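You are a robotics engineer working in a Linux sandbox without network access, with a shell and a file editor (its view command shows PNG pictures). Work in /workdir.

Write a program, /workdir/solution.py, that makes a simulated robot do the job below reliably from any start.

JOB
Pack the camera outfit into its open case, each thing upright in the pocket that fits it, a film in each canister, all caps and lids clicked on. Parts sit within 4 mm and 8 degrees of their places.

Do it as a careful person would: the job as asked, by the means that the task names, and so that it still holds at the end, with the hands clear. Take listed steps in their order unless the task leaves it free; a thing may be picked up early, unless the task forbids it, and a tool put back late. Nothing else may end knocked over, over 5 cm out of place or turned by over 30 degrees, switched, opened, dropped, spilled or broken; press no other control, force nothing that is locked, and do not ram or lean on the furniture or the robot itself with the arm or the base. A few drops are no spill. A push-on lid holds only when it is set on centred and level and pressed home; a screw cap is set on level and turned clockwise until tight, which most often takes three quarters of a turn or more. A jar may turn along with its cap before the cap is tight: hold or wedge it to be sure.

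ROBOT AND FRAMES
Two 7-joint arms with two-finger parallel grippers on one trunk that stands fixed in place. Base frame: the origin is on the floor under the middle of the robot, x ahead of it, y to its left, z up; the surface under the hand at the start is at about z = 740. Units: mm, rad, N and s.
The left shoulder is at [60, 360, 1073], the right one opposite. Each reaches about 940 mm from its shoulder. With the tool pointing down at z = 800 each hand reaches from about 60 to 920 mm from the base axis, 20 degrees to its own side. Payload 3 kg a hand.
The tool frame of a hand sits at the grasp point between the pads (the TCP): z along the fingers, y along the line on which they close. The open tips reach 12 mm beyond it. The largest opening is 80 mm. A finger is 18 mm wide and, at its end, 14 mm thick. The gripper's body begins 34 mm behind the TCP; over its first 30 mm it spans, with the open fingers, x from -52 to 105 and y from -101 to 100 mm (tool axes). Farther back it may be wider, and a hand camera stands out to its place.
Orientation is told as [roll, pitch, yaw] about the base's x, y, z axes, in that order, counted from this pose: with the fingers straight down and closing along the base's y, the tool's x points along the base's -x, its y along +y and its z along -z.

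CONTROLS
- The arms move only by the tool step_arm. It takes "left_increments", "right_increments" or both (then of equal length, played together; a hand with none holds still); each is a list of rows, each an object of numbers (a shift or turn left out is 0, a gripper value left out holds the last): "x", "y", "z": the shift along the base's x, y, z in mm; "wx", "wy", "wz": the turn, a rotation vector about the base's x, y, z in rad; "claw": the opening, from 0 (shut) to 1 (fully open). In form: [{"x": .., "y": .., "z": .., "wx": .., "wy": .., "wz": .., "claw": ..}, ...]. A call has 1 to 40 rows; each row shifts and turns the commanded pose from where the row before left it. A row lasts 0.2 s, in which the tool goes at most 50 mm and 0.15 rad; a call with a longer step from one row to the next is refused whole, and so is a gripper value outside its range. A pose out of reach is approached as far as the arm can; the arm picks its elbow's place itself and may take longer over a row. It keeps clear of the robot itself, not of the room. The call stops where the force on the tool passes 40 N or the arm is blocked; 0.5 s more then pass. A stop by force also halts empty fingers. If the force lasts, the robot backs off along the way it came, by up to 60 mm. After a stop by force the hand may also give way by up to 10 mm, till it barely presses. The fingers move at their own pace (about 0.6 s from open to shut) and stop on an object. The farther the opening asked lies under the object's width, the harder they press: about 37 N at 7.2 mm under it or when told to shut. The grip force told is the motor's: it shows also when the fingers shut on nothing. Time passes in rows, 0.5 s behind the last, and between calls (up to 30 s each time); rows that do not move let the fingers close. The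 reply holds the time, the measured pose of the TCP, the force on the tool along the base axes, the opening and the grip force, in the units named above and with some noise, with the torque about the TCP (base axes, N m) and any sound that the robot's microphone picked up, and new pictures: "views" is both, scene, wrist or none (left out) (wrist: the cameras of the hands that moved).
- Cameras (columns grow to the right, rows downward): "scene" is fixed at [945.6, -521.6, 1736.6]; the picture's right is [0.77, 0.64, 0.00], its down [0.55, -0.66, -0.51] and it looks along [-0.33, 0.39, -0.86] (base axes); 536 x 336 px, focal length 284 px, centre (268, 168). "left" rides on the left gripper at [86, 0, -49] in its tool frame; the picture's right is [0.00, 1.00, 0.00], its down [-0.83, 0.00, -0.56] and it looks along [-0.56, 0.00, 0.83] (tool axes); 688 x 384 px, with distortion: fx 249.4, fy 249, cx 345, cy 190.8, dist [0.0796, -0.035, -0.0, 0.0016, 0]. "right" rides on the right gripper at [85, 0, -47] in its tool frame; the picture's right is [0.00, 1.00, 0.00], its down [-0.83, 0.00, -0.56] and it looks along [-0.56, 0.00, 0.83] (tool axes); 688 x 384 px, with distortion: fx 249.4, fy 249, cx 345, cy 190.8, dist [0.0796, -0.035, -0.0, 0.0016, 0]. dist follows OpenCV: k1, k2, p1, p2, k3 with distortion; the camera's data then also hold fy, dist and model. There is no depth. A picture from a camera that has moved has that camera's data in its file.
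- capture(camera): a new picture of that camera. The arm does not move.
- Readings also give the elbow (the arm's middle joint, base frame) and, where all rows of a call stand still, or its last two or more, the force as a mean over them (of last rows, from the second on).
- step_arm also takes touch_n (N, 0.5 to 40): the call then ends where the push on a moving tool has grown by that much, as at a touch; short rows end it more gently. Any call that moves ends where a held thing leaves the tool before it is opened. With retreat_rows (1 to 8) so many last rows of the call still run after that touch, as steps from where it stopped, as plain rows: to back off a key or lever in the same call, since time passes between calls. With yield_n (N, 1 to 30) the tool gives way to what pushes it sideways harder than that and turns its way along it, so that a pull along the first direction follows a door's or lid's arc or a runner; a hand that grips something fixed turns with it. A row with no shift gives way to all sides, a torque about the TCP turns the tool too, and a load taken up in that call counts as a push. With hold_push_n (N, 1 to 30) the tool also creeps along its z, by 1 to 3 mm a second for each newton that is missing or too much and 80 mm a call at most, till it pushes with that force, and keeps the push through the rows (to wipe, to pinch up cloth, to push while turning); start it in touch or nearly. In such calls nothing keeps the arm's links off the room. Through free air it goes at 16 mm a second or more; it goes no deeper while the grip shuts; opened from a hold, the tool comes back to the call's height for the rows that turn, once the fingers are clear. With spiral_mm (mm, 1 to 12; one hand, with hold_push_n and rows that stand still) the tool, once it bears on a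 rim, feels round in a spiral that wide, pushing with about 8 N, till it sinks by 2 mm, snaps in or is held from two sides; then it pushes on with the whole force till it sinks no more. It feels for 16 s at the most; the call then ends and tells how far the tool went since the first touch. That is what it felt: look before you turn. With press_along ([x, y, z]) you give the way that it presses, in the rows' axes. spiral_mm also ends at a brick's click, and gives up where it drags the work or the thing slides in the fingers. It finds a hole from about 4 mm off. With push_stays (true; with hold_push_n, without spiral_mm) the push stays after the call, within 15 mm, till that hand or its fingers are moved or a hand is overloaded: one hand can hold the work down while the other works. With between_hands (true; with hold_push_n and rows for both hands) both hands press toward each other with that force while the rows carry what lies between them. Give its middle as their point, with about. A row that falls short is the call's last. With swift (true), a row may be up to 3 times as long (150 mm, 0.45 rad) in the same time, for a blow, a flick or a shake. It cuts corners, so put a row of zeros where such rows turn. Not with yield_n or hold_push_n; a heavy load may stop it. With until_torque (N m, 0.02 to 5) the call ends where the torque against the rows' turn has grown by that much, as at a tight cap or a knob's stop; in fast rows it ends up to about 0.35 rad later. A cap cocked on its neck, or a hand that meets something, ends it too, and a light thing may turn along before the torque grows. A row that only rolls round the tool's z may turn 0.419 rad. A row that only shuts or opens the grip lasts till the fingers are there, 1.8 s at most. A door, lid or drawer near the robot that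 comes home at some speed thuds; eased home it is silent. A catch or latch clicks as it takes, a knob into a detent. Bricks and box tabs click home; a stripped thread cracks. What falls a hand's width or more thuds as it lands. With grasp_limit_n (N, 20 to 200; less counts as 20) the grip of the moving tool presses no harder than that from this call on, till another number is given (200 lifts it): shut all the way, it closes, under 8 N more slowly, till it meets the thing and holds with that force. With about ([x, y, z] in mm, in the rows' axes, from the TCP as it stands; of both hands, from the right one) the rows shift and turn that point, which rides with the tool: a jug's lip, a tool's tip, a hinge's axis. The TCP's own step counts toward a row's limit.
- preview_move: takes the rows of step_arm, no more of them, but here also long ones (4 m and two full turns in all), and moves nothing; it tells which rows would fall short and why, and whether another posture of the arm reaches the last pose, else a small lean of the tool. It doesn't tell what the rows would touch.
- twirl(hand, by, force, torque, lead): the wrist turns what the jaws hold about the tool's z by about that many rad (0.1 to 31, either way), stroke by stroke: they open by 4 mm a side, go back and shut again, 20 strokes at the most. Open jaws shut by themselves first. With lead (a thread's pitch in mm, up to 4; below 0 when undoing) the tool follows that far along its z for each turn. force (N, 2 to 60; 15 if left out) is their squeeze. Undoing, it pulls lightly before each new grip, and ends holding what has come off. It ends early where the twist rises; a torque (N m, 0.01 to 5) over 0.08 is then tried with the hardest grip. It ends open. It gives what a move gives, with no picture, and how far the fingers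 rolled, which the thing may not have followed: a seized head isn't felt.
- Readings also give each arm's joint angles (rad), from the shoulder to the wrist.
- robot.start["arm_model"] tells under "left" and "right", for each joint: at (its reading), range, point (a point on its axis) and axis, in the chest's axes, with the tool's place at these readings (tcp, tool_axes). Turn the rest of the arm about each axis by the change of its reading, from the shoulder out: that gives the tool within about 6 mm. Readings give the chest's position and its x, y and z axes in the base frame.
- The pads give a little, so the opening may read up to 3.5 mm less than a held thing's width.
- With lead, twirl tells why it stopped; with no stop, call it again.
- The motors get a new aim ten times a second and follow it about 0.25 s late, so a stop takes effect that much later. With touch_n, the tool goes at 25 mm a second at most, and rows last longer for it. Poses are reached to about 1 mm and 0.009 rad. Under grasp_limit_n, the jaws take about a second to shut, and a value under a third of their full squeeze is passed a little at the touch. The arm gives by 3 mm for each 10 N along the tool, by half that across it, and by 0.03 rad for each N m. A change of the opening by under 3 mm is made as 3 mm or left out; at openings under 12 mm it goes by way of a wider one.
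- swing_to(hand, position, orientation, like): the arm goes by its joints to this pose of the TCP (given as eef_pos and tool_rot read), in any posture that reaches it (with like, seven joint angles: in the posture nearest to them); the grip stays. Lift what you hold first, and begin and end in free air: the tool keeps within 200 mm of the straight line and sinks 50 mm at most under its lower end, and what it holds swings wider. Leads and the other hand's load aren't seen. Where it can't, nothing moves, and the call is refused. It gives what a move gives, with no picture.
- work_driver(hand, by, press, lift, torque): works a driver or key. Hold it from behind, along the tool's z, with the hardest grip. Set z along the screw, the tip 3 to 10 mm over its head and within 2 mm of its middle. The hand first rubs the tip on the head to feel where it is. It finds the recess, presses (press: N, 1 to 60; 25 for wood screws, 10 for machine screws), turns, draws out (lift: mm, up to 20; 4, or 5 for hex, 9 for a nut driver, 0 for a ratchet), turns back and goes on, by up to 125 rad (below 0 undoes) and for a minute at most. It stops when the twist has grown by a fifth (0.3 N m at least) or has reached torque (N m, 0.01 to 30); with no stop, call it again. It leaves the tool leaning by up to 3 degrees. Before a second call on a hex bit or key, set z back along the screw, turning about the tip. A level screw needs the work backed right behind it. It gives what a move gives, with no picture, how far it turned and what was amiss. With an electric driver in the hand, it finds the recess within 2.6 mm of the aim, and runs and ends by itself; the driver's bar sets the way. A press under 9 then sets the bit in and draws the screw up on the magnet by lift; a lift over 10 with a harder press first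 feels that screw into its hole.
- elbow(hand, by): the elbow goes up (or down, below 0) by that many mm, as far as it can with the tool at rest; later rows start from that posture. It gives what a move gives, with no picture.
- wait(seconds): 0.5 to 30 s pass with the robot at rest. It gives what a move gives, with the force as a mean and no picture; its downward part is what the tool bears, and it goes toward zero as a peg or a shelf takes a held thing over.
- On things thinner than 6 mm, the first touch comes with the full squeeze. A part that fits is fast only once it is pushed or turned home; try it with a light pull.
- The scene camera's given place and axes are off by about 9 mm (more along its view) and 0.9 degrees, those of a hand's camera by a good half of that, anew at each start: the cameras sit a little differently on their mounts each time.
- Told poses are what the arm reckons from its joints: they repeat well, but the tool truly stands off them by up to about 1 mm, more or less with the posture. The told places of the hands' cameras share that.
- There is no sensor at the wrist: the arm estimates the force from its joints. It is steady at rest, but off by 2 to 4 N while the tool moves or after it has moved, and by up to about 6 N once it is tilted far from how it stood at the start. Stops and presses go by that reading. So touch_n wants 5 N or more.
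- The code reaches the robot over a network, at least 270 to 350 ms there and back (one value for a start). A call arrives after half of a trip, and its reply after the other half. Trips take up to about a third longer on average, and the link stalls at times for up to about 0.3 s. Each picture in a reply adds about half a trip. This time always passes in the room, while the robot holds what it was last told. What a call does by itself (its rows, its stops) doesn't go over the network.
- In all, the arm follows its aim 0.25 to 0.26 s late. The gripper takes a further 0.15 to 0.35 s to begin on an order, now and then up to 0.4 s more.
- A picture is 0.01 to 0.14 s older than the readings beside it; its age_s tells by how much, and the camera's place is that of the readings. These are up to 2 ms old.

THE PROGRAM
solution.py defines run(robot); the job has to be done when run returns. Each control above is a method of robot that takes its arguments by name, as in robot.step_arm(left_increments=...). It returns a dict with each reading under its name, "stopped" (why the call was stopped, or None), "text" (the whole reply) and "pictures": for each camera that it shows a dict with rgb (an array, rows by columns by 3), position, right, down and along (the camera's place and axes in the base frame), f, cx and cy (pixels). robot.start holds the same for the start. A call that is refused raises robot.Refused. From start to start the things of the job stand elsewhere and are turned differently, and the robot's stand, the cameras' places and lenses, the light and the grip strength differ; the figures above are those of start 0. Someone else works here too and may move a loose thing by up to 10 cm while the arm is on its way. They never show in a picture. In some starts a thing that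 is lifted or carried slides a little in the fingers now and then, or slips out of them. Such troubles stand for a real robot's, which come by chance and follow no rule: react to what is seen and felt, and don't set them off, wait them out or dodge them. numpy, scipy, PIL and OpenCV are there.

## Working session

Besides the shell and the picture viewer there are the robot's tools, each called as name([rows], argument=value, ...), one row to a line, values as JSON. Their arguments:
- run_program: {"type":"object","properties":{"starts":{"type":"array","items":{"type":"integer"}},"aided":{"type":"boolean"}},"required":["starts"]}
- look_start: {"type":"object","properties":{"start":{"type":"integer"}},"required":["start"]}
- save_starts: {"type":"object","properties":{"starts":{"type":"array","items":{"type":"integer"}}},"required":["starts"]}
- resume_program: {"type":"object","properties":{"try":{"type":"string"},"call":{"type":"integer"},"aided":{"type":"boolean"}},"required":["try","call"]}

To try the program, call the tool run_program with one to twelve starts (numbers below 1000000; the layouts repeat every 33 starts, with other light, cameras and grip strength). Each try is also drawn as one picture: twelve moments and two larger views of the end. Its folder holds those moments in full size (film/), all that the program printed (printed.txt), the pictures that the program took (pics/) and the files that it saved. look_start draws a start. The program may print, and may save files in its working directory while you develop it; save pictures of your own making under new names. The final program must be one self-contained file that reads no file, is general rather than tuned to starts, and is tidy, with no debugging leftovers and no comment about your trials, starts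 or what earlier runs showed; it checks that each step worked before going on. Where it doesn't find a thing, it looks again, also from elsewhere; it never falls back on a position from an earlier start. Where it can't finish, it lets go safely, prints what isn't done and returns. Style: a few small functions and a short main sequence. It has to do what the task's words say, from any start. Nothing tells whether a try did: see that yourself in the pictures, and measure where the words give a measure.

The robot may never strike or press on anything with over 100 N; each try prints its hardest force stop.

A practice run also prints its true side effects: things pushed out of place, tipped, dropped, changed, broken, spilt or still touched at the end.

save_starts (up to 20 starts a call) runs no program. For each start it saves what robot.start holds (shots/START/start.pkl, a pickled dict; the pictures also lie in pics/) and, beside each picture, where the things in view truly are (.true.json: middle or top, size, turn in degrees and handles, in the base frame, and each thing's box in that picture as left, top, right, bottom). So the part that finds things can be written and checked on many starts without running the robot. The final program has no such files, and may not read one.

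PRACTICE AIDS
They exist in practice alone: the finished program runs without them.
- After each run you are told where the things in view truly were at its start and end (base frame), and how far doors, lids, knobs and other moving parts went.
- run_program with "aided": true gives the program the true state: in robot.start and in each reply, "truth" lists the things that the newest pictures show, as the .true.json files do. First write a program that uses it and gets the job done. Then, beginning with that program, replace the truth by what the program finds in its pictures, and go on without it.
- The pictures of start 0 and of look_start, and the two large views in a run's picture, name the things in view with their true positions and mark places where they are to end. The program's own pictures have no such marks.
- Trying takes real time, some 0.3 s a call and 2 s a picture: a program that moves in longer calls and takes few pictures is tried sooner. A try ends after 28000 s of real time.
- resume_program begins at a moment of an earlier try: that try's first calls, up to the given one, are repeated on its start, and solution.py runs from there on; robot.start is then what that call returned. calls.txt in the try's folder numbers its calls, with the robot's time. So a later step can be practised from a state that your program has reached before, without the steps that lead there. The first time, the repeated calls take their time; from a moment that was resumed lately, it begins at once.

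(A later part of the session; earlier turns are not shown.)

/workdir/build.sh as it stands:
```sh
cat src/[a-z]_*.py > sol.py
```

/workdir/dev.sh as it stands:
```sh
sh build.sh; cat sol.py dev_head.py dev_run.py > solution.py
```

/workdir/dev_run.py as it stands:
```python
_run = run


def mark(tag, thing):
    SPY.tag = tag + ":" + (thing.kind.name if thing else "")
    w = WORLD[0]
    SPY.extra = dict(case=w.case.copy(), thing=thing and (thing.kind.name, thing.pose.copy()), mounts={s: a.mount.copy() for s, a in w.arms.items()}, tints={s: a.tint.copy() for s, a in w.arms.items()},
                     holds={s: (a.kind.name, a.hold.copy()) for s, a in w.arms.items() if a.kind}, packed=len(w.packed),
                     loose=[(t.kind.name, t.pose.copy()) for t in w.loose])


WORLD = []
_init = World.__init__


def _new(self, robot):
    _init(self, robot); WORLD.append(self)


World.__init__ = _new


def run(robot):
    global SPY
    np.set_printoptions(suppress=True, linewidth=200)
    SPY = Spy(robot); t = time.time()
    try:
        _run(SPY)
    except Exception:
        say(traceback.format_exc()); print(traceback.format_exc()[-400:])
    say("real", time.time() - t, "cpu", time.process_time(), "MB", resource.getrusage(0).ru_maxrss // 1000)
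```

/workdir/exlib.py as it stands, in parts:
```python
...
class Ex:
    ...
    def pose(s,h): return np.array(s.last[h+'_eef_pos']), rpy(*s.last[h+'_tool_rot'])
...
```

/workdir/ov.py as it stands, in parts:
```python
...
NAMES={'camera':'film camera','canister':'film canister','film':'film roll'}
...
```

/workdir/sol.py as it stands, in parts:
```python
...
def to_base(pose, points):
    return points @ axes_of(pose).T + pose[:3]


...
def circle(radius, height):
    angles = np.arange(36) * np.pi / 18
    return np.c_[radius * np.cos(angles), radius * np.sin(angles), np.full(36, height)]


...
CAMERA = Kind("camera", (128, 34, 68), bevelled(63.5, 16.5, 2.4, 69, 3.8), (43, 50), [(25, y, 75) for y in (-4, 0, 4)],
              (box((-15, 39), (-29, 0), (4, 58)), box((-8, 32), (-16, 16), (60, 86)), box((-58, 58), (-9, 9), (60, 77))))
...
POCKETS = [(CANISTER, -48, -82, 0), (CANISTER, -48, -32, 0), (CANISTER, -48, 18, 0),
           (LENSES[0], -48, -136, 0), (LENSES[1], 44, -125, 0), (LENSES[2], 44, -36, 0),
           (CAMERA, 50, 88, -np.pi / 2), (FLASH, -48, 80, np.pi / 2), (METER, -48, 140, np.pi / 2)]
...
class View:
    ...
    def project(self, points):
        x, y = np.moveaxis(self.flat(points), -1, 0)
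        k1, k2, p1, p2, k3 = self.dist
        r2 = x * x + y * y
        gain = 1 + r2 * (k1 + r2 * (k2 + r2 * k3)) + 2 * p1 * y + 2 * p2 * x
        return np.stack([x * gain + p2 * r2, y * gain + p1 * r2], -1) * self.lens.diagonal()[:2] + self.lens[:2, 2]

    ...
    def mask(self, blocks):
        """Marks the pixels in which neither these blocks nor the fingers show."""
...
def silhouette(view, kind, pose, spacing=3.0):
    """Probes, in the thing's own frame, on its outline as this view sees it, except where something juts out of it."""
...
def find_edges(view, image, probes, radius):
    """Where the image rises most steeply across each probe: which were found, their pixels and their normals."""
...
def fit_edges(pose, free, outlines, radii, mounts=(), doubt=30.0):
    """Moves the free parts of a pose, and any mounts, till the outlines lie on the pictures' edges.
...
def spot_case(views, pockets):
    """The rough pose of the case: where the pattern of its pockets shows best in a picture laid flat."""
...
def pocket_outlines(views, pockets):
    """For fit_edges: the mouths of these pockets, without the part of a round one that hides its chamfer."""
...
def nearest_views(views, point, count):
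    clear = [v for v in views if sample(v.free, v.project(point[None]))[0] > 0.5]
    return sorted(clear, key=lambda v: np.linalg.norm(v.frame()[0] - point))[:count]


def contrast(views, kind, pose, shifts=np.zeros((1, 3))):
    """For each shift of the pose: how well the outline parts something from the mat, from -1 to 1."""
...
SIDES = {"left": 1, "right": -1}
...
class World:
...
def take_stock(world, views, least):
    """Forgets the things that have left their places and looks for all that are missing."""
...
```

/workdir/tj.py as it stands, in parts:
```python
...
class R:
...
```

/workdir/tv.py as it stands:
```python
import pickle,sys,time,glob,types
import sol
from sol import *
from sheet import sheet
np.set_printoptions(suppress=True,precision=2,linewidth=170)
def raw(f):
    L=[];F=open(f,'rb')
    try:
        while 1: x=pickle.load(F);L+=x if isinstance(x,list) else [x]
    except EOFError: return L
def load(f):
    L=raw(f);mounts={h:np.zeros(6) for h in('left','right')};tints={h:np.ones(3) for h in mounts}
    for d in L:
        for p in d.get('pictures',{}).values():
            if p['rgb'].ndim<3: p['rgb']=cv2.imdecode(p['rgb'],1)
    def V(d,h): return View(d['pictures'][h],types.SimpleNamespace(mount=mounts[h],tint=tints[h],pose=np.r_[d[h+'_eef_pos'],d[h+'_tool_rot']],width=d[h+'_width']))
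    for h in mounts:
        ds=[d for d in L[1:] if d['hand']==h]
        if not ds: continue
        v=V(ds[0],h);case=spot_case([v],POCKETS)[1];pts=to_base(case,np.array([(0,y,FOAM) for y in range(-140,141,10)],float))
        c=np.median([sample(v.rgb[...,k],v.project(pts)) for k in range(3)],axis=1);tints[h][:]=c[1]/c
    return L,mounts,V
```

```bash
cd /workdir && cat > treg3.py <<'EOF'
import sys,glob,re,time
from ov import *
from tj import R
sol.say=lambda *a:None
F=[];_p=sol.pick_out
def spy(found,w,k): F[:]=found;return _p(found,w,k)
sol.pick_out=spy
for f in sorted(sum([glob.glob('runs/%s*/log.pkl'%a) for a in sys.argv[1:]],[])):
    L,m,V=load(f);tr=open(f[:-7]+'trace.txt').read().split('\nstock')[0];n=int(re.findall(r' log (\d+)',tr)[-1])
    w=World(R());views=[]
    for h in SIDES:
        vs=[V(d,h) for d in L[1:n+1] if d['hand']==h];cal=[v.mask([]) for v in vs if v.tool[2]<1000];views+=vs
        w.case,a,b=fit_edges(spot_case(cal[:1],POCKETS)[1],[0,1,2,5],pocket_outlines(cal,POCKETS),[14,12,9,7,5,4,3,2],[m[h]])
    w.todo=[s for s in w.todo if s.kind is CAMERA]
    take_stock(w,views,0.2);T=sum([d.get('truth',[]) for d in L[:n+1]],[])
    c=[x for x in T if x['name']==NAMES.get('camera','camera')][:1]
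    print(f[5:-8],[(np.round(x['centre']).tolist(),x.get('turn',x.get('yaw_deg'))) for x in c])
    for s,t in sorted(F,key=lambda a:-a[0])[:3]:
        near=nearest_views(views,t.pose[:3]+[0,0,6],6)
        print('   ',round(s,2),t.pose[[0,1,5]].round(2),'contrast',contrast(near,t.kind,t.pose).round(2),flush=True)
EOF
sh build.sh; timeout 560 python3 treg3.py 024_start155 024_start154 023_start143 025_start161 023_start145 022_start103 2>&1 | cut -c1-200
```

```text
022_start103 [([619.0, 430.0, 783.0], None)]
    0.53 [625.02 433.15   5.06] contrast [0.74]
    0.32 [724.62 303.41   1.07] contrast [0.34]
    0.22 [777.59 355.3    0.54] contrast [0.29]
023_start143 [([695.0, 431.0, 783.0], None)]
    0.6 [700.38 428.07   4.13] contrast [0.76]
    0.51 [522.21 662.18   2.22] contrast [0.45]
    0.27 [666.9  360.98   4.51] contrast [0.31]
023_start145 [([600.0, 354.0, 783.0], None)]
    0.58 [606.08 352.65   4.47] contrast [0.64]
    0.39 [885.96 469.52   3.93] contrast [0.15]
    0.23 [814.31 286.8    0.49] contrast [0.28]
024_start154 [([658.0, 333.0, 783.0], None)]
    0.38 [663.56 331.49   4.59] contrast [0.59]
    0.32 [691.48 259.3    0.62] contrast [0.2]
    0.21 [483.63 257.52   1.41] contrast [0.2]
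024_start155 [([607.0, 442.0, 783.0], None)]
    0.51 [611.93 438.18   3.85] contrast [0.55]
    0.46 [613.95 683.2    1.52] contrast [0.55]
    0.43 [761.1  323.65   1.21] contrast [0.39]
025_start161 [([606.0, 300.0, 783.0], None)]
    0.55 [611.5  301.89   4.91] contrast [0.7]
    0.39 [ 291.58 -148.17    6.02] contrast [0.2]
    0.31 [498.96 261.69   5.1 ] contrast [0.19]
```

```bash
cd /workdir && cat ov.py | head -60; cat > treg4.py <<'EOF'
import sys,glob,re,time
from ov import *
from tj import R
sol.say=lambda *a:None
F=[];_p=sol.pick_out
def spy(found,w,k): F[:]=found;return _p(found,w,k)
sol.pick_out=spy
tiles=[]
for f in sorted(sum([glob.glob('runs/%s*/log.pkl'%a) for a in sys.argv[1:]],[])):
    L,m,V=load(f);tr=open(f[:-7]+'trace.txt').read().split('\nstock')[0];n=int(re.findall(r' log (\d+)',tr)[-1])
    w=World(R());views=[]
    for h in SIDES:
        vs=[V(d,h) for d in L[1:n+1] if d['hand']==h];cal=[v.mask([]) for v in vs if v.tool[2]<1000];views+=vs
        w.case,a,b=fit_edges(spot_case(cal[:1],POCKETS)[1],[0,1,2,5],pocket_outlines(cal,POCKETS),[14,12,9,7,5,4,3,2],[m[h]])
    w.todo=[s for s in w.todo if s.kind is CAMERA]
    take_stock(w,views,0.2)
    row=[]
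    for s,t in sorted(F,key=lambda a:-a[0])[:2]:
        near=nearest_views(views,t.pose[:3]+[0,0,6],6)
        v=near[0];im=v.rgb.copy()
        for p in v.project(to_base(t.pose,silhouette(v,t.kind,t.pose)[0])): cv2.circle(im,tuple(np.int32(p)),1,(255,0,0),-1)
        row.append(im)
        print(s,[ (int(find_edges(v,v.greenness,to_base(t.pose,silhouette(v,t.kind,t.pose)),4)[0].sum())) for v in near])
    tiles.append(np.hstack(row))
cv2.imwrite('view/a.png',np.vstack(tiles)[...,::-1])
EOF
python3 treg4.py 024_start155 023_start143 024_start154
```

```text
from tv import *
KINDS={k.name:k for k in [CAMERA,METER,FLASH,CANISTER,FILM,LID,*LENSES,*CAPS,*FALLEN,*map(upturned,[LID,*CAPS])]}
NAMES={'camera':'film camera','canister':'film canister','film':'film roll'}
def view(d,m,V):
    for h in m: m[h][:]=d['extra']['mounts'][h]
    return V(d,d['hand'])
def true_of(d,name,near=None):
    name=name.replace('fallen ','').replace('upturned ','')
    T=[t for t in d.get('truth',[]) if t['name']==NAMES.get(name,name)]
    if not T: return None
    t=min(T,key=lambda t:np.linalg.norm(np.array(t['centre'])-d[d['hand']+'_eef_pos']))
    p=pose_of(*t['centre'][:2],t['centre'][2]-t['size'][2]/2,yaw=np.radians(t['yaw']))
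    if name=='camera': p[:3]=to_base(p,np.array([0,6.,0]))
    return p,t.get('tilt')
def draw(d,v,things,scale=1,gain=1.3,pockets=None):
    im=np.clip(d['pictures'][d['hand']]['rgb']*float(gain),0,255).astype(np.uint8);im=cv2.resize(im,None,fx=scale,fy=scale,interpolation=cv2.INTER_CUBIC)
    for t,c in things:
        for q in v.project(to_base(t.pose,silhouette(v,t.kind,t.pose)[0])): cv2.circle(im,tuple(((q+.5)*scale).astype(int)),1,c,-1)
    if pockets is not None:
        for p in POCKETS:
            for q in v.project(to_base(pockets,along(pocket_rim(*p),4.)[0])): cv2.circle(im,tuple(((q+.5)*scale).astype(int)),1,(0,255,255),-1)
    return im
if __name__=='__main__':
    out=[];lab=[]
    for a in sys.argv[1:]:
        f,ids=a.split(':');L,m,V=load('runs/%s/log.pkl'%f)
        for i in map(int,ids.split(',')):
            d=L[i];v=view(d,m,V);e=d['extra'];th=[]
            if d['hand'] in e['holds']: n,h=e['holds'][d['hand']];th=[(Thing(KINDS[n],compose(v.tool,inverse(h))),(255,0,0))]
            elif e['thing'] and e['thing'][1][2]>700: n=e['thing'][0];th=[(Thing(KINDS[n],e['thing'][1]),(255,0,0))]
            if th: print(f,i,d['tag'],'believed',th[0][0].pose,'true',true_of(d,n))
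            out.append(draw(d,v,th,pockets=e['case']));lab.append('%s %d %s'%(f[4:],i,d['tag']))
    sheet(out,'view/a.png',3 if len(out)>4 else 2,1.0 if len(out)<=4 else .85,lab)
0.603448275862069 [70, 111, 75, 100, 36, 35]
0.5095693779904307 [57, 101, 65, 108]
0.3798767967145791 [110, 99, 91, 38, 109, 70]
0.32142857142857145 [52, 47, 124, 97, 20, 14]
0.5077951002227171 [77, 109, 129, 56, 94, 65]
0.4613466334164589 [96, 95, 68]
```

View /workdir/view/a.png

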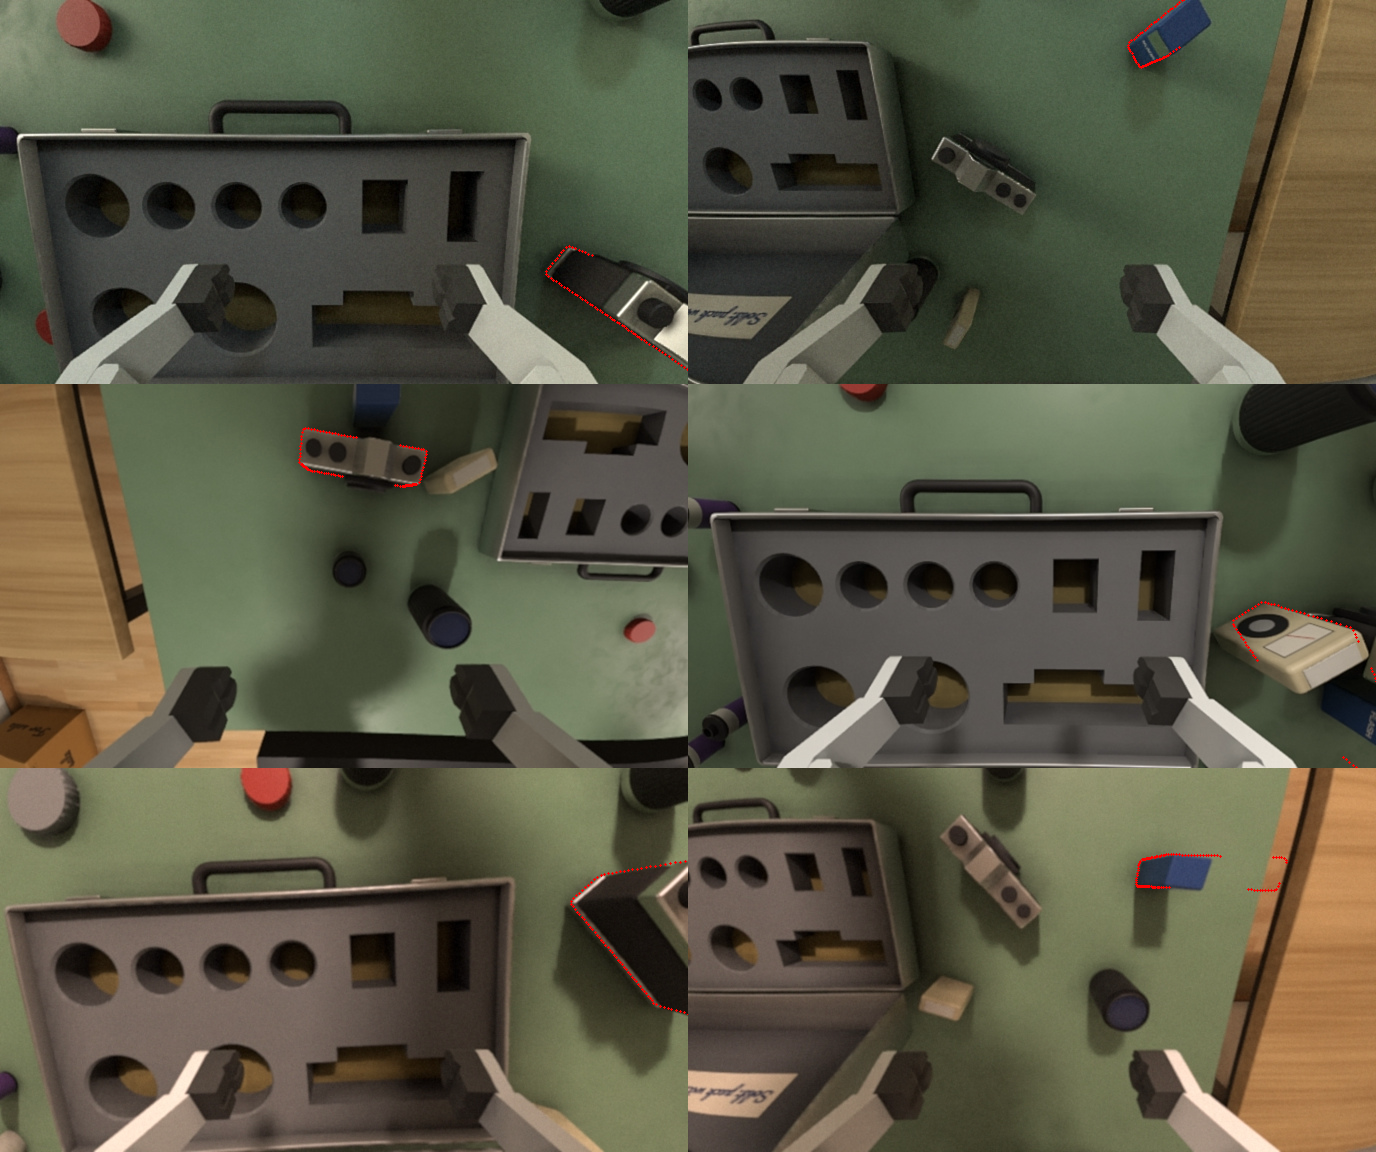

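```bash
cd /workdir && sh dev.sh && cp -r src src_v5 && python3 -c "import solution"; df -h /workdir | tail -1; du -sh runs
```

```text
/dev/vda        252G  6.7G   75G   9% /
5.2G	runs
```

run_program(starts=[177,178,179,180,181,182,183,184,185,186], aided=true)

```text
start 177: the program ran to its end; ended at 1117 s after 585 calls; force stops 0; side effects: none; picture: runs/027_start177/film.png
truly, at the start (base frame, mm): film camera middle [814.0, 460.0, 783.0], turned -175.0 degrees; light meter middle [667.0, 333.0, 776.0], turned 115.0 degrees; flash unit middle [444.0, 123.0, 781.0], turned -88.0 degrees; short lens middle [790.0, 286.0, 762.0], turned 97.0 degrees; medium lens middle [645.0, 475.0, 770.0], turned -75.0 degrees; long lens middle [885.0, 246.0, 784.0], turned 31.0 degrees; film canister middle [712.0, -394.0, 766.0], turned 105.0 degrees; film roll middle [563.0, -347.0, 763.0], turned 3.0 degrees; film canister middle [731.0, -272.0, 766.0], turned -81.0 degrees; film roll middle [768.0, -342.0, 763.0], turned 150.0 degrees; film canister middle [547.0, -244.0, 766.0], turned -16.0 degrees; film roll middle [641.0, -328.0, 763.0], turned 11.0 degrees; small lens cap middle [448.0, -340.0, 746.0], turned 39.0 degrees; medium lens cap middle [658.0, -210.0, 746.0], turned 87.0 degrees; large lens cap middle [564.0, -438.0, 746.0], turned -73.0 degrees; canister lid middle [347.0, -125.0, 745.0], turned 170.0 degrees
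truly, at the end (base frame, mm): film camera middle [701.0, 122.0, 795.0], turned -90.0 degrees; light meter middle [609.0, 176.0, 788.0], turned 90.0 degrees; flash unit middle [610.0, 115.0, 793.0], turned -90.0 degrees; short lens middle [610.0, -101.0, 774.0], turned 85.0 degrees; medium lens middle [701.0, -90.0, 782.0], turned -110.0 degrees; long lens middle [702.0, -1.0, 796.0], turned 32.0 degrees; film canister middle [609.0, -48.0, 778.0], turned 139.0 degrees; small lens cap middle [610.0, -101.0, 794.0], turned 62.0 degrees; medium lens cap middle [701.0, -90.0, 810.0], turned 51.0 degrees; large lens cap middle [702.0, -1.0, 838.0], turned -50.0 degrees; canister lid middle [609.0, 53.0, 804.0], turned 170.0 degrees; canister lid middle [609.0, -48.0, 804.0], turned 53.0 degrees; canister lid middle [610.0, 4.0, 804.0], turned 54.0 degrees
setback: the medium lens is not where it was
all packed

start 178: the program ran to its end; ended at 1714 s after 803 calls; force stops 0; side effects: none; picture: runs/027_start178/film.png
truly, at the start (base frame, mm): film camera middle [600.0, 354.0, 783.0], turned -104.0 degrees; light meter middle [855.0, 447.0, 776.0], turned -47.0 degrees; flash unit middle [831.0, 525.0, 781.0], turned 40.0 degrees; short lens middle [413.0, 102.0, 762.0], turned -125.0 degrees; medium lens middle [630.0, 517.0, 770.0], turned -11.0 degrees; long lens middle [834.0, 289.0, 784.0], turned 66.0 degrees; film canister middle [401.0, -160.0, 766.0], turned 144.0 degrees; film roll middle [811.0, -175.0, 763.0], turned -161.0 degrees; film canister middle [735.0, -382.0, 766.0], turned 54.0 degrees; film roll middle [882.0, -80.0, 763.0], turned 7.0 degrees; film canister middle [740.0, -248.0, 766.0], turned -164.0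 degrees; film roll middle [805.0, -411.0, 763.0], turned 11.0 degrees; small lens cap middle [520.0, -246.0, 746.0], turned 35.0 degrees; medium lens cap middle [646.0, -255.0, 746.0], turned -146.0 degrees; large lens cap middle [655.0, -152.0, 746.0], turned 124.0 degrees; canister lid middle [622.0, -378.0, 745.0], turned -109.0 degrees
truly, at the end (base frame, mm): film camera middle [701.0, 171.0, 795.0], turned -90.0 degrees; light meter middle [609.0, 225.0, 788.0], turned -90.0 degrees; flash unit middle [609.0, 165.0, 793.0], turned 90.0 degrees; short lens middle [608.0, -53.0, 774.0], turned -155.0 degrees; medium lens middle [700.0, -39.0, 782.0], turned -41.0 degrees; long lens middle [701.0, 49.0, 796.0], turned -15.0 degrees; film canister middle [607.0, 3.0, 778.0], turned 110.0 degrees; small lens cap middle [608.0, -53.0, 794.0], turned 51.0 degrees; medium lens cap middle [700.0, -39.0, 810.0], turned -147.0 degrees; large lens cap middle [701.0, 49.0, 838.0], turned 116.0 degrees; canister lid middle [609.0, 52.0, 804.0], turned -58.0 degrees; canister lid middle [607.0, 3.0, 804.0], turned -139.0 degrees; canister lid middle [609.0, 102.0, 804.0], turned -55.0 degrees
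setback: the canister lid slipped
setback: the canister lid did not go home
setback: the canister lid slipped
setback: the camera did not go home
setback: the camera slipped
setback: the camera did not go home
setback: the camera did not go home
all packed

start 179: the program ran to its end; ended at 1402 s after 700 calls; force stops 0; side effects: none; picture: runs/027_start179/film.png
truly, at the start (base frame, mm): film camera middle [713.0, 448.0, 783.0], turned -52.0 degrees; light meter middle [728.0, 202.0, 776.0], turned 57.0 degrees; flash unit middle [943.0, 220.0, 781.0], turned 26.0 degrees; short lens middle [645.0, 289.0, 762.0], turned -116.0 degrees; medium lens middle [478.0, 396.0, 770.0], turned -79.0 degrees; long lens middle [857.0, 234.0, 784.0], turned -177.0 degrees; film canister middle [823.0, -372.0, 766.0], turned 82.0 degrees; film roll middle [449.0, -277.0, 763.0], turned 106.0 degrees; film canister middle [703.0, -390.0, 766.0], turned -24.0 degrees; film roll middle [437.0, 0.0, 763.0], turned 62.0 degrees; film canister middle [673.0, -228.0, 766.0], turned -95.0 degrees; film roll middle [626.0, -332.0, 763.0], turned -138.0 degrees; small lens cap middle [589.0, -463.0, 746.0], turned -127.0 degrees; medium lens cap middle [702.0, -513.0, 746.0], turned 132.0 degrees; large lens cap middle [830.0, -163.0, 746.0], turned 166.0 degrees; canister lid middle [554.0, -237.0, 745.0], turned 7.0 degrees
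truly, at the end (base frame, mm): film camera middle [701.0, 75.0, 795.0], turned -90.0 degrees; light meter middle [608.0, 127.0, 788.0], turned 90.0 degrees; flash unit middle [607.0, 68.0, 793.0], turned 91.0 degrees; short lens middle [608.0, -148.0, 774.0], turned -133.0 degrees; medium lens middle [700.0, -138.0, 782.0], turned -125.0 degrees; long lens middle [700.0, -49.0, 796.0], turned -73.0 degrees; film canister middle [608.0, -46.0, 778.0], turned 111.0 degrees; film canister middle [607.0, -96.0, 778.0], turned 14.0 degrees; film canister middle [608.0, 6.0, 778.0], turned -90.0 degrees; small lens cap middle [608.0, -148.0, 794.0], turned -92.0 degrees; medium lens cap middle [700.0, -138.0, 810.0], turned 155.0 degrees; large lens cap middle [700.0, -49.0, 838.0], turned -68.0 degrees; canister lid middle [608.0, -46.0, 804.0], turned 23.0 degrees; canister lid middle [608.0, 6.0, 804.0], turned 84.0 degrees; canister lid middle [607.0, -96.0, 804.0], turned 92.0 degrees
setback: the long lens slipped
setback: the short lens slipped
setback: the flash unit slid in the fingers
all packed

start 180: the program ran to its end; ended at 1785 s after 875 calls; force stops 0; side effects: none; picture: runs/027_start180/film.png
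truly, at the start (base frame, mm): film camera middle [677.0, 305.0, 783.0], turned 57.0 degrees; light meter middle [892.0, 60.0, 776.0], turned -67.0 degrees; flash unit middle [562.0, 229.0, 781.0], turned -180.0 degrees; short lens middle [452.0, 306.0, 762.0], turned -76.0 degrees; medium lens middle [410.0, 207.0, 770.0], turned -3.0 degrees; long lens middle [828.0, 366.0, 784.0], turned 42.0 degrees; film canister middle [783.0, -251.0, 766.0], turned 49.0 degrees; film roll middle [655.0, -487.0, 763.0], turned 170.0 degrees; film canister middle [952.0, -311.0, 766.0], turned -31.0 degrees; film roll middle [907.0, -127.0, 763.0], turned 51.0 degrees; film canister middle [701.0, -359.0, 766.0], turned -61.0 degrees; film roll middle [878.0, -178.0, 763.0], turned 146.0 degrees; small lens cap middle [573.0, -499.0, 746.0], turned 46.0 degrees; medium lens cap middle [465.0, -219.0, 746.0], turned -145.0 degrees; large lens cap middle [424.0, -383.0, 746.0], turned 6.0 degrees; canister lid middle [693.0, -282.0, 745.0], turned -3.0 degrees
truly, at the end (base frame, mm): film camera middle [695.0, 72.0, 795.0], turned -89.0 degrees; light meter middle [604.0, 123.0, 788.0], turned -90.0 degrees; flash unit middle [604.0, 63.0, 793.0], turned -90.0 degrees; short lens middle [605.0, -154.0, 774.0], turned -99.0 degrees; medium lens middle [696.0, -141.0, 782.0], turned -145.0 degrees; long lens middle [696.0, -53.0, 796.0], turned 20.0 degrees; film canister middle [605.0, 1.0, 778.0], turned 68.0 degrees; film canister middle [605.0, -98.0, 778.0], turned -101.0 degrees; film canister middle [603.0, -50.0, 778.0], turned -38.0 degrees; small lens cap middle [605.0, -154.0, 794.0], turned 60.0 degrees; medium lens cap middle [696.0, -141.0, 810.0], turned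 -160.0 degrees; large lens cap middle [696.0, -53.0, 838.0], turned 31.0 degrees; canister lid middle [605.0, 1.0, 804.0], turned 4.0 degrees; canister lid middle [605.0, -98.0, 810.0], turned -100.0 degrees; canister lid middle [603.0, -50.0, 804.0], turned -44.0 degrees
setback: the canister lid slipped
setback: the film slipped
setback: the small lens cap slipped
setback: the small lens cap is not where it was
all packed

start 181: the program ran to its end; ended at 1389 s after 693 calls; force stops 0; side effects: none; picture: runs/027_start181/film.png
truly, at the start (base frame, mm): film camera middle [864.0, 333.0, 783.0], turned 41.0 degrees; light meter middle [644.0, 420.0, 776.0], turned 143.0 degrees; flash unit middle [512.0, 344.0, 781.0], turned -108.0 degrees; short lens middle [564.0, 423.0, 762.0], turned -159.0 degrees; medium lens middle [646.0, 315.0, 770.0], turned 93.0 degrees; long lens middle [765.0, 540.0, 784.0], turned 81.0 degrees; film canister middle [919.0, -151.0, 766.0], turned -21.0 degrees; film roll middle [481.0, -62.0, 763.0], turned 86.0 degrees; film canister middle [671.0, -172.0, 766.0], turned 0.0 degrees; film roll middle [823.0, -105.0, 763.0], turned -21.0 degrees; film canister middle [768.0, -262.0, 766.0], turned 105.0 degrees; film roll middle [659.0, -312.0, 763.0], turned 140.0 degrees; small lens cap middle [665.0, -381.0, 746.0], turned 26.0 degrees; medium lens cap middle [428.0, -342.0, 746.0], turned -177.0 degrees; large lens cap middle [557.0, -196.0, 746.0], turned -10.0 degrees; canister lid middle [859.0, -356.0, 745.0], turned 142.0 degrees
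truly, at the end (base frame, mm): film camera middle [701.0, 172.0, 795.0], turned -91.0 degrees; light meter middle [611.0, 227.0, 788.0], turned 90.0 degrees; flash unit middle [610.0, 165.0, 793.0], turned -91.0 degrees; short lens middle [606.0, -50.0, 774.0], turned 136.0 degrees; medium lens middle [698.0, -40.0, 782.0], turned 82.0 degrees; long lens middle [698.0, 49.0, 796.0], turned 46.0 degrees; film canister middle [606.0, 55.0, 778.0], turned 143.0 degrees; small lens cap middle [606.0, -50.0, 794.0], turned 64.0 degrees; medium lens cap middle [698.0, -40.0, 810.0], turned -178.0 degrees; large lens cap middle [698.0, 49.0, 838.0], turned -10.0 degrees; canister lid middle [607.0, 103.0, 804.0], turned 105.0 degrees; canister lid middle [606.0, 55.0, 804.0], turned -13.0 degrees; canister lid middle [608.0, 5.0, 804.0], turned 77.0 degrees
setback: the film is not where it was
all packed

start 182: the program ran to its end; ended at 1262 s after 620 calls; force stops 1, the hardest at 46 N; side effects: none; picture: runs/027_start182/film.png
truly, at the start (base frame, mm): film camera middle [712.0, 260.0, 783.0], turned -137.0 degrees; light meter middle [547.0, 362.0, 776.0], turned 45.0 degrees; flash unit middle [412.0, 282.0, 781.0], turned -16.0 degrees; short lens middle [934.0, 170.0, 762.0], turned 13.0 degrees; medium lens middle [817.0, 388.0, 770.0], turned -130.0 degrees; long lens middle [698.0, 409.0, 784.0], turned -59.0 degrees; film canister middle [686.0, -299.0, 766.0], turned -56.0 degrees; film roll middle [756.0, -267.0, 763.0], turned -54.0 degrees; film canister middle [788.0, -514.0, 766.0], turned -33.0 degrees; film roll middle [728.0, -362.0, 763.0], turned 84.0 degrees; film canister middle [648.0, -381.0, 766.0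], turned -11.0 degrees; film roll middle [506.0, -374.0, 763.0], turned 67.0 degrees; small lens cap middle [719.0, -468.0, 746.0], turned -118.0 degrees; medium lens cap middle [416.0, -236.0, 746.0], turned -44.0 degrees; large lens cap middle [467.0, -144.0, 746.0], turned 28.0 degrees; canister lid middle [881.0, -292.0, 745.0], turned 5.0 degrees
truly, at the end (base frame, mm): film camera middle [699.0, 72.0, 795.0], turned -89.0 degrees; light meter middle [607.0, 123.0, 788.0], turned -89.0 degrees; flash unit middle [608.0, 64.0, 793.0], turned -90.0 degrees; short lens middle [610.0, -152.0, 774.0], turned -129.0 degrees; medium lens middle [700.0, -141.0, 782.0], turned -153.0 degrees; long lens middle [700.0, -52.0, 796.0], turned -81.0 degrees; film canister middle [608.0, 2.0, 778.0], turned -33.0 degrees; film canister middle [610.0, -98.0, 778.0], turned 13.0 degrees; film canister middle [609.0, -47.0, 778.0], turned 24.0 degrees; small lens cap middle [610.0, -152.0, 794.0], turned -84.0 degrees; medium lens cap middle [700.0, -141.0, 810.0], turned -57.0 degrees; large lens cap middle [700.0, -52.0, 838.0], turned 28.0 degrees; canister lid middle [608.0, 2.0, 804.0], turned 28.0 degrees; canister lid middle [610.0, -98.0, 804.0], turned 94.0 degrees; canister lid middle [609.0, -47.0, 804.0], turned -163.0 degrees
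setback: the camera did not go home
all packed

start 183: the program ran to its end; ended at 972 s after 497 calls; force stops 0; side effects: none; picture: runs/027_start183/film.png
truly, at the start (base frame, mm): film camera middle [662.0, 369.0, 783.0], turned 89.0 degrees; light meter middle [703.0, 506.0, 776.0], turned -48.0 degrees; flash unit middle [896.0, 466.0, 781.0], turned -94.0 degrees; short lens middle [425.0, 184.0, 762.0], turned -134.0 degrees; medium lens middle [514.0, 456.0, 770.0], turned -42.0 degrees; long lens middle [433.0, 295.0, 784.0], turned -103.0 degrees; film canister middle [732.0, -189.0, 766.0], turned 40.0 degrees; film roll middle [491.0, 163.0, 763.0], turned -153.0 degrees; film canister middle [897.0, -350.0, 766.0], turned -27.0 degrees; film roll middle [476.0, -24.0, 763.0], turned -96.0 degrees; film canister middle [541.0, -317.0, 766.0], turned -126.0 degrees; film roll middle [623.0, -385.0, 763.0], turned 36.0 degrees; small lens cap middle [374.0, -281.0, 746.0], turned 88.0 degrees; medium lens cap middle [520.0, -135.0, 746.0], turned -177.0 degrees; large lens cap middle [621.0, -286.0, 746.0], turned 57.0 degrees; canister lid middle [363.0, -134.0, 745.0], turned -102.0 degrees
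truly, at the end (base frame, mm): film camera middle [700.0, 173.0, 795.0], turned -90.0 degrees; light meter middle [610.0, 224.0, 788.0], turned -90.0 degrees; flash unit middle [609.0, 165.0, 793.0], turned 90.0 degrees; short lens middle [609.0, -52.0, 774.0], turned -127.0 degrees; medium lens middle [700.0, -39.0, 782.0], turned -73.0 degrees; long lens middle [700.0, 48.0, 796.0], turned -115.0 degrees; film canister middle [610.0, 4.0, 778.0], turned -102.0 degrees; small lens cap middle [609.0, -52.0, 794.0], turned 117.0 degrees; medium lens cap middle [700.0, -39.0, 810.0], turned 161.0 degrees; large lens cap middle [700.0, 48.0, 838.0], turned 68.0 degrees; canister lid middle [609.0, 103.0, 804.0], turned -100.0 degrees; canister lid middle [608.0, 53.0, 804.0], turned 20.0 degrees; canister lid middle [610.0, 4.0, 804.0], turned 12.0 degrees
setback: the canister slid in the fingers
setback: the camera did not go home
all packed

start 184: the program ran to its end; ended at 1046 s after 561 calls; force stops 0; side effects: none; picture: runs/027_start184/film.png
truly, at the start (base frame, mm): film camera middle [514.0, 626.0, 783.0], turned 61.0 degrees; light meter middle [509.0, 372.0, 776.0], turned 63.0 degrees; flash unit middle [730.0, 513.0, 781.0], turned -79.0 degrees; short lens middle [404.0, 272.0, 762.0], turned 40.0 degrees; medium lens middle [590.0, 381.0, 770.0], turned -99.0 degrees; long lens middle [882.0, 372.0, 784.0], turned -18.0 degrees; film canister middle [855.0, -228.0, 766.0], turned -132.0 degrees; film roll middle [763.0, -204.0, 763.0], turned 145.0 degrees; film canister middle [818.0, -327.0, 766.0], turned 169.0 degrees; film roll middle [662.0, -144.0, 763.0], turned -24.0 degrees; film canister middle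 [398.0, -164.0, 766.0], turned -109.0 degrees; film roll middle [592.0, -406.0, 763.0], turned -123.0 degrees; small lens cap middle [588.0, -207.0, 746.0], turned -5.0 degrees; medium lens cap middle [437.0, 174.0, 746.0], turned -11.0 degrees; large lens cap middle [407.0, -51.0, 746.0], turned 13.0 degrees; canister lid middle [756.0, -103.0, 745.0], turned 125.0 degrees
truly, at the end (base frame, mm): film camera middle [699.0, 223.0, 795.0], turned -90.0 degrees; light meter middle [608.0, 275.0, 788.0], turned -90.0 degrees; flash unit middle [607.0, 216.0, 793.0], turned -90.0 degrees; short lens middle [605.0, 0.0, 774.0], turned 27.0 degrees; medium lens middle [696.0, 9.0, 782.0], turned -123.0 degrees; long lens middle [698.0, 99.0, 796.0], turned -42.0 degrees; film canister middle [605.0, 153.0, 778.0], turned -178.0 degrees; small lens cap middle [605.0, 0.0, 794.0], turned 5.0 degrees; medium lens cap middle [696.0, 9.0, 810.0], turned -1.0 degrees; large lens cap middle [698.0, 99.0, 838.0], turned -10.0 degrees; canister lid middle [605.0, 153.0, 804.0], turned 124.0 degrees; canister lid middle [605.0, 104.0, 804.0], turned -41.0 degrees; canister lid middle [606.0, 54.0, 804.0], turned 169.0 degrees
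all packed

start 185: the program ran to its end; ended at 1038 s after 534 calls; force stops 0; side effects: none; picture: runs/027_start185/film.png
truly, at the start (base frame, mm): film camera middle [626.0, 385.0, 783.0], turned 37.0 degrees; light meter middle [630.0, 548.0, 776.0], turned 134.0 degrees; flash unit middle [737.0, 425.0, 781.0], turned 87.0 degrees; short lens middle [483.0, 485.0, 762.0], turned -4.0 degrees; medium lens middle [479.0, 341.0, 770.0], turned -35.0 degrees; long lens middle [831.0, 515.0, 784.0], turned -127.0 degrees; film canister middle [895.0, -46.0, 766.0], turned 106.0 degrees; film roll middle [610.0, -428.0, 763.0], turned 80.0 degrees; film canister middle [819.0, -291.0, 766.0], turned 174.0 degrees; film roll middle [619.0, -208.0, 763.0], turned -50.0 degrees; film canister middle [668.0, -355.0, 766.0], turned -146.0 degrees; film roll middle [470.0, -116.0, 763.0], turned 95.0 degrees; small lens cap middle [879.0, -158.0, 746.0], turned 42.0 degrees; medium lens cap middle [697.0, -498.0, 746.0], turned -159.0 degrees; large lens cap middle [725.0, -257.0, 746.0], turned 108.0 degrees; canister lid middle [538.0, -499.0, 745.0], turned 36.0 degrees
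truly, at the end (base frame, mm): film camera middle [701.0, 124.0, 795.0], turned -90.0 degrees; light meter middle [608.0, 175.0, 788.0], turned 90.0 degrees; flash unit middle [609.0, 115.0, 793.0], turned 89.0 degrees; short lens middle [609.0, -101.0, 774.0], turned -15.0 degrees; medium lens middle [700.0, -90.0, 782.0], turned -45.0 degrees; long lens middle [700.0, -2.0, 796.0], turned -161.0 degrees; film canister middle [923.0, 46.0, 767.0], turned 107.0 degrees; film canister middle [609.0, 3.0, 778.0], turned -163.0 degrees; film canister middle [609.0, -47.0, 778.0], turned -122.0 degrees; film roll middle [470.0, -116.0, 763.0], turned 95.0 degrees; small lens cap middle [609.0, -101.0, 794.0], turned -108.0 degrees; medium lens cap middle [700.0, -90.0, 810.0], turned -134.0 degrees; large lens cap middle [700.0, -2.0, 838.0], turned 120.0 degrees; canister lid middle [609.0, -47.0, 804.0], turned 82.0 degrees; canister lid middle [609.0, 3.0, 804.0], turned 160.0 degrees; canister lid middle [891.0, -400.0, 745.0], turned 56.0 degrees
setback: the canister is not where it was
setback: found no way to move the canister
setback: found no way to move the canister
setback: found no way to move the canister
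setback: found no way to move the canister
setback: found no way to move the canister
setback: found no way to move the canister
setback: found no way to move the canister
setback: found no way to move the canister
setback: found no way to move the canister
setback: found no way to move the canister
setback: found no way to move the canister
setback: found no way to move the canister
setback: found no way to move the canister
setback: found no way to move the canister
setback: found no way to move the canister
not packed: canister, film, canister lid

start 186: the program ran to its end; ended at 1553 s after 741 calls; force stops 0; side effects: none; picture: runs/027_start186/film.png
truly, at the start (base frame, mm): film camera middle [560.0, 224.0, 783.0], turned 175.0 degrees; light meter middle [874.0, 99.0, 776.0], turned 14.0 degrees; flash unit middle [483.0, 68.0, 781.0], turned -97.0 degrees; short lens middle [757.0, 290.0, 762.0], turned -33.0 degrees; medium lens middle [646.0, 379.0, 770.0], turned 177.0 degrees; long lens middle [790.0, 129.0, 784.0], turned 135.0 degrees; film canister middle [627.0, -648.0, 766.0], turned -103.0 degrees; film roll middle [584.0, -325.0, 763.0], turned -93.0 degrees; film canister middle [517.0, -383.0, 766.0], turned 160.0 degrees; film roll middle [585.0, -552.0, 763.0], turned -4.0 degrees; film canister middle [671.0, -425.0, 766.0], turned 111.0 degrees; film roll middle [572.0, -417.0, 763.0], turned 56.0 degrees; small lens cap middle [841.0, -325.0, 746.0], turned 55.0 degrees; medium lens cap middle [883.0, -413.0, 746.0], turned 135.0 degrees; large lens cap middle [405.0, -246.0, 746.0], turned 40.0 degrees; canister lid middle [657.0, -537.0, 745.0], turned -25.0 degrees
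truly, at the end (base frame, mm): film camera middle [701.0, -26.0, 795.0], turned -90.0 degrees; light meter middle [608.0, 24.0, 788.0], turned 90.0 degrees; flash unit middle [609.0, -35.0, 793.0], turned -90.0 degrees; short lens middle [608.0, -251.0, 774.0], turned 166.0 degrees; medium lens middle [700.0, -239.0, 782.0], turned 19.0 degrees; long lens middle [700.0, -151.0, 796.0], turned 20.0 degrees; film canister middle [607.0, -197.0, 778.0], turned -61.0 degrees; film canister middle [607.0, -146.0, 778.0], turned -180.0 degrees; film canister middle [608.0, -97.0, 778.0], turned 147.0 degrees; small lens cap middle [608.0, -251.0, 794.0], turned -168.0 degrees; medium lens cap middle [700.0, -239.0, 810.0], turned 135.0 degrees; large lens cap middle [700.0, -151.0, 838.0], turned 39.0 degrees; canister lid middle [607.0, -146.0, 804.0], turned -2.0 degrees; canister lid middle [608.0, -97.0, 804.0], turned 36.0 degrees; canister lid middle [607.0, -197.0, 804.0], turned 120.0 degrees
setback: the canister is not where it was
setback: the light meter slipped
all packed
```

```bash
cd /workdir; cat tr.py | head -30; for r in 178 182 183; do echo == $r; grep -n -A400 "PACK camera" runs/027_start$r/trace.txt | grep -E "PACK|seen|held|track|lowered|SETBACK|seated|stands" | awk '/PACK flash/{exit}1' | cut -c1-150 | head -40; done
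```

```text
import re,sys
f=sys.argv[1];L=open('runs/%s/trace.txt'%f).read().split('\n')
def show(l,n=210):
    l=re.sub(r' elb \[[^\]]*\]','',l)
    if 'q' not in sys.argv: l=re.sub(r' q \[[^\]]*\]','',l)
    l=l.replace("{'touch_n': 7}",'T').replace(", 'press_along': [0, 0, -1]",'').replace('the force on the tool changed by as much as was asked','touch').replace('; the commanded pose','')
    print(l[:n+(200 if 'spiral' in l else 0)])
mode=sys.argv[2]
if mode=='s':   # lines before setbacks
    k=int(sys.argv[3]);m=int(sys.argv[4]) if len(sys.argv)>4 and sys.argv[4].isdigit() else 3
    for i in [i for i,l in enumerate(L) if l.startswith('SETBACK')][:m]:
        for l in L[max(i-k,0):i+1]: show(l)
        print()
elif mode=='g':
    for l in L:
        if re.search(sys.argv[3],l): show(l)
else:
    a,b=int(sys.argv[2]),int(sys.argv[3]);on=False
    for l in L:
        m=re.match(r'(\d+) ',l)
        if m: on=a<=int(m[1])<=b
        if on: show(l)
== 178
762:PACK camera [493. 468.] left [55.    0.    0.    3.14] 4.0 6.0
768-seen [-0.163 -0.15   0.     0.     0.    -0.003] 0.74
774-held [-0.608  0.023  0.     0.    -0.    -0.008] 0.61
779-track [0.168 0.132 0.    0.    0.    0.003] 78 85
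783-lowered [ 0.067 -0.235  5.242  0.002 -0.002 -0.   ]
784-629 1294.7 l 12 {'hold_push_n': 10, 'press_along': [0, 0, -1], 'spiral_mm': 5}  [697.9, 163.1, 810.8] [-0.016, 0.0, 1.566] F [2.2, -1.3, -3.5] w 4
786-SETBACK the camera did not go home
796-stands [-0.439  1.952  0.     0.     0.     0.008] 0.48
797:PACK camera [708. 350.] left [55.    0.    0.    3.14] 4.0 6.0
802-seen [-0.539  0.302  0.     0.     0.     0.   ] 0.5
806-647 1342.3 l 4   [712.5, 341.9, 835.7] [-0.002, -0.002, 2.775] F [0.7, -1.4, 0.1] w 31.7 q [-0.32, 0.67, 0.38, 1.79, -0.35, 0.74, -3.26] elb [313.
808-SETBACK the camera slipped
816-stands [0.928 1.298 0.    0.    0.    0.003] 0.49
817:PACK camera [709. 349.] left [55.    0.    0.    3.14] 4.0 6.0
821-seen [ 0.641 -0.443  0.     0.     0.     0.001] 0.44
827-held [-0.907  8.122 -0.002 -0.    -0.    -0.191] 0.05
834-track [-0.087  0.318  0.     0.     0.    -0.   ] 76 85
841-lowered [-0.26  -0.624 26.242  0.002 -0.009  0.   ]
844-SETBACK the camera did not go home
854-stands [-4.055  5.125  0.     0.     0.    -0.014] 0.38
862-seen [-3.16   1.641  0.     0.     0.     0.016] 0.56
868-held [-0.928 -0.234  0.001  0.    -0.    -0.01 ] 0.64
874-stands [-0.747 -0.968  0.     0.     0.    -0.002] 0.66
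875:PACK camera [707. 371.] left [55.    0.    0.    3.14] 4.0 6.0
882-seen [0.595 0.348 0.    0.    0.    0.003] 0.68
888-held [ 0.857 -1.499  0.004 -0.    -0.     0.03 ] 0.72
895-track [ 0.363 -0.221  0.     0.     0.     0.002] 75 80
898-lowered [ 0.058 -0.145 28.742  0.003  0.002  0.   ]
899-722 1539.7 l 12 {'hold_push_n': 10, 'press_along': [0, 0, -1], 'spiral_mm': 5}  [700.0, 162.9, 811.3] [0.012, -0.009, 1.574] F [1.0, 1.7, -4.2] w 
901-SETBACK the camera did not go home
911-stands [1.705 0.891 0.    0.    0.    0.   ] 0.52
912:PACK camera [710. 349.] left [55.    0.    0.    3.14] 4.0 6.0
917-seen [ 0.091 -0.263  0.     0.     0.     0.001] 0.49
923-held [ 0.142 -1.107 -0.002  0.     0.     0.013] 0.65
931-track [-0.12   0.406  0.     0.     0.    -0.001] 69 77
938-lowered [-0.158 -0.443 26.242 -0.002 -0.004  0.008]
939-755 1626.8 l 12 {'hold_push_n': 10, 'press_along': [0, 0, -1], 'spiral_mm': 5}  [700.7, 162.5, 807.4] [0.01, 0.018, 1.567] F [0.4, 0.0, -1.3] w 45
940-seated True [ 1.642 -1.943  0.542  0.01   0.018 -0.003]
== 182
659:PACK camera [709. 275.] left [55.    0.    0.    3.14] 4.0 6.0
665-seen [-0.279 -0.4    0.     0.     0.     0.003] 0.63
671-held [ 1.086 -0.808 -0.002 -0.    -0.     0.01 ] 0.59
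677-track [ 0.298 -0.152  0.     0.     0.     0.003] 71 79
681-lowered [ 0.51   0.389 25.795 -0.002  0.007  0.002]
684-SETBACK the camera did not go home
694-stands [ 0.064 -0.105  0.     0.     0.    -0.02 ] 0.55
695:PACK camera [708. 252.] left [55.    0.    0.    3.14] 4.0 6.0
700-seen [ 0.014  0.048  0.     0.     0.    -0.002] 0.49
706-held [ 0.44  -0.595  0.002 -0.    -0.     0.008] 0.7
713-track [ 0.233  0.06   0.     0.     0.    -0.   ] 68 78
717-lowered [-0.034 -0.217 -0.305 -0.002  0.002  0.002]
718-seated True [-0.034 -0.217 -0.305 -0.002  0.002  0.002]
== 183
504:PACK camera [657. 369.] left [55.    0.    0.    3.14] 4.0 6.0
510-seen [-0.861 -0.55   0.     0.     0.    -0.012] 0.62
516-held [ 0.486 -2.051  0.004 -0.    -0.     0.05 ] 0.53
522-track [ 0.573  0.056  0.     0.     0.    -0.001] 77 81
529-lowered [-0.952  0.316 27.113  0.    -0.005  0.007]
530-423 793.2 l 12 {'hold_push_n': 10, 'press_along': [0, 0, -1], 'spiral_mm': 5}  [703.5, 162.7, 830.5] [0.037, -0.028, 1.573] F [1.7, -0.4, -3.7] w 
532-SETBACK the camera did not go home
542-stands [-1.623 -2.308  0.     0.     0.     0.005] 0.62
543:PACK camera [706. 346.] left [55.    0.    0.    3.14] 4.0 6.0
548-seen [ 0.499 -0.149  0.     0.     0.    -0.002] 0.6
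554-held [ 0.443 -1.784  0.     0.     0.     0.027] 0.5
561-track [-0.042  0.011  0.     0.     0.     0.   ] 67 68
565-lowered [ 0.141  0.152 -0.787  0.    -0.002 -0.   ]
566-seated True [ 0.141  0.152 -0.787  0.    -0.002 -0.   ]
```

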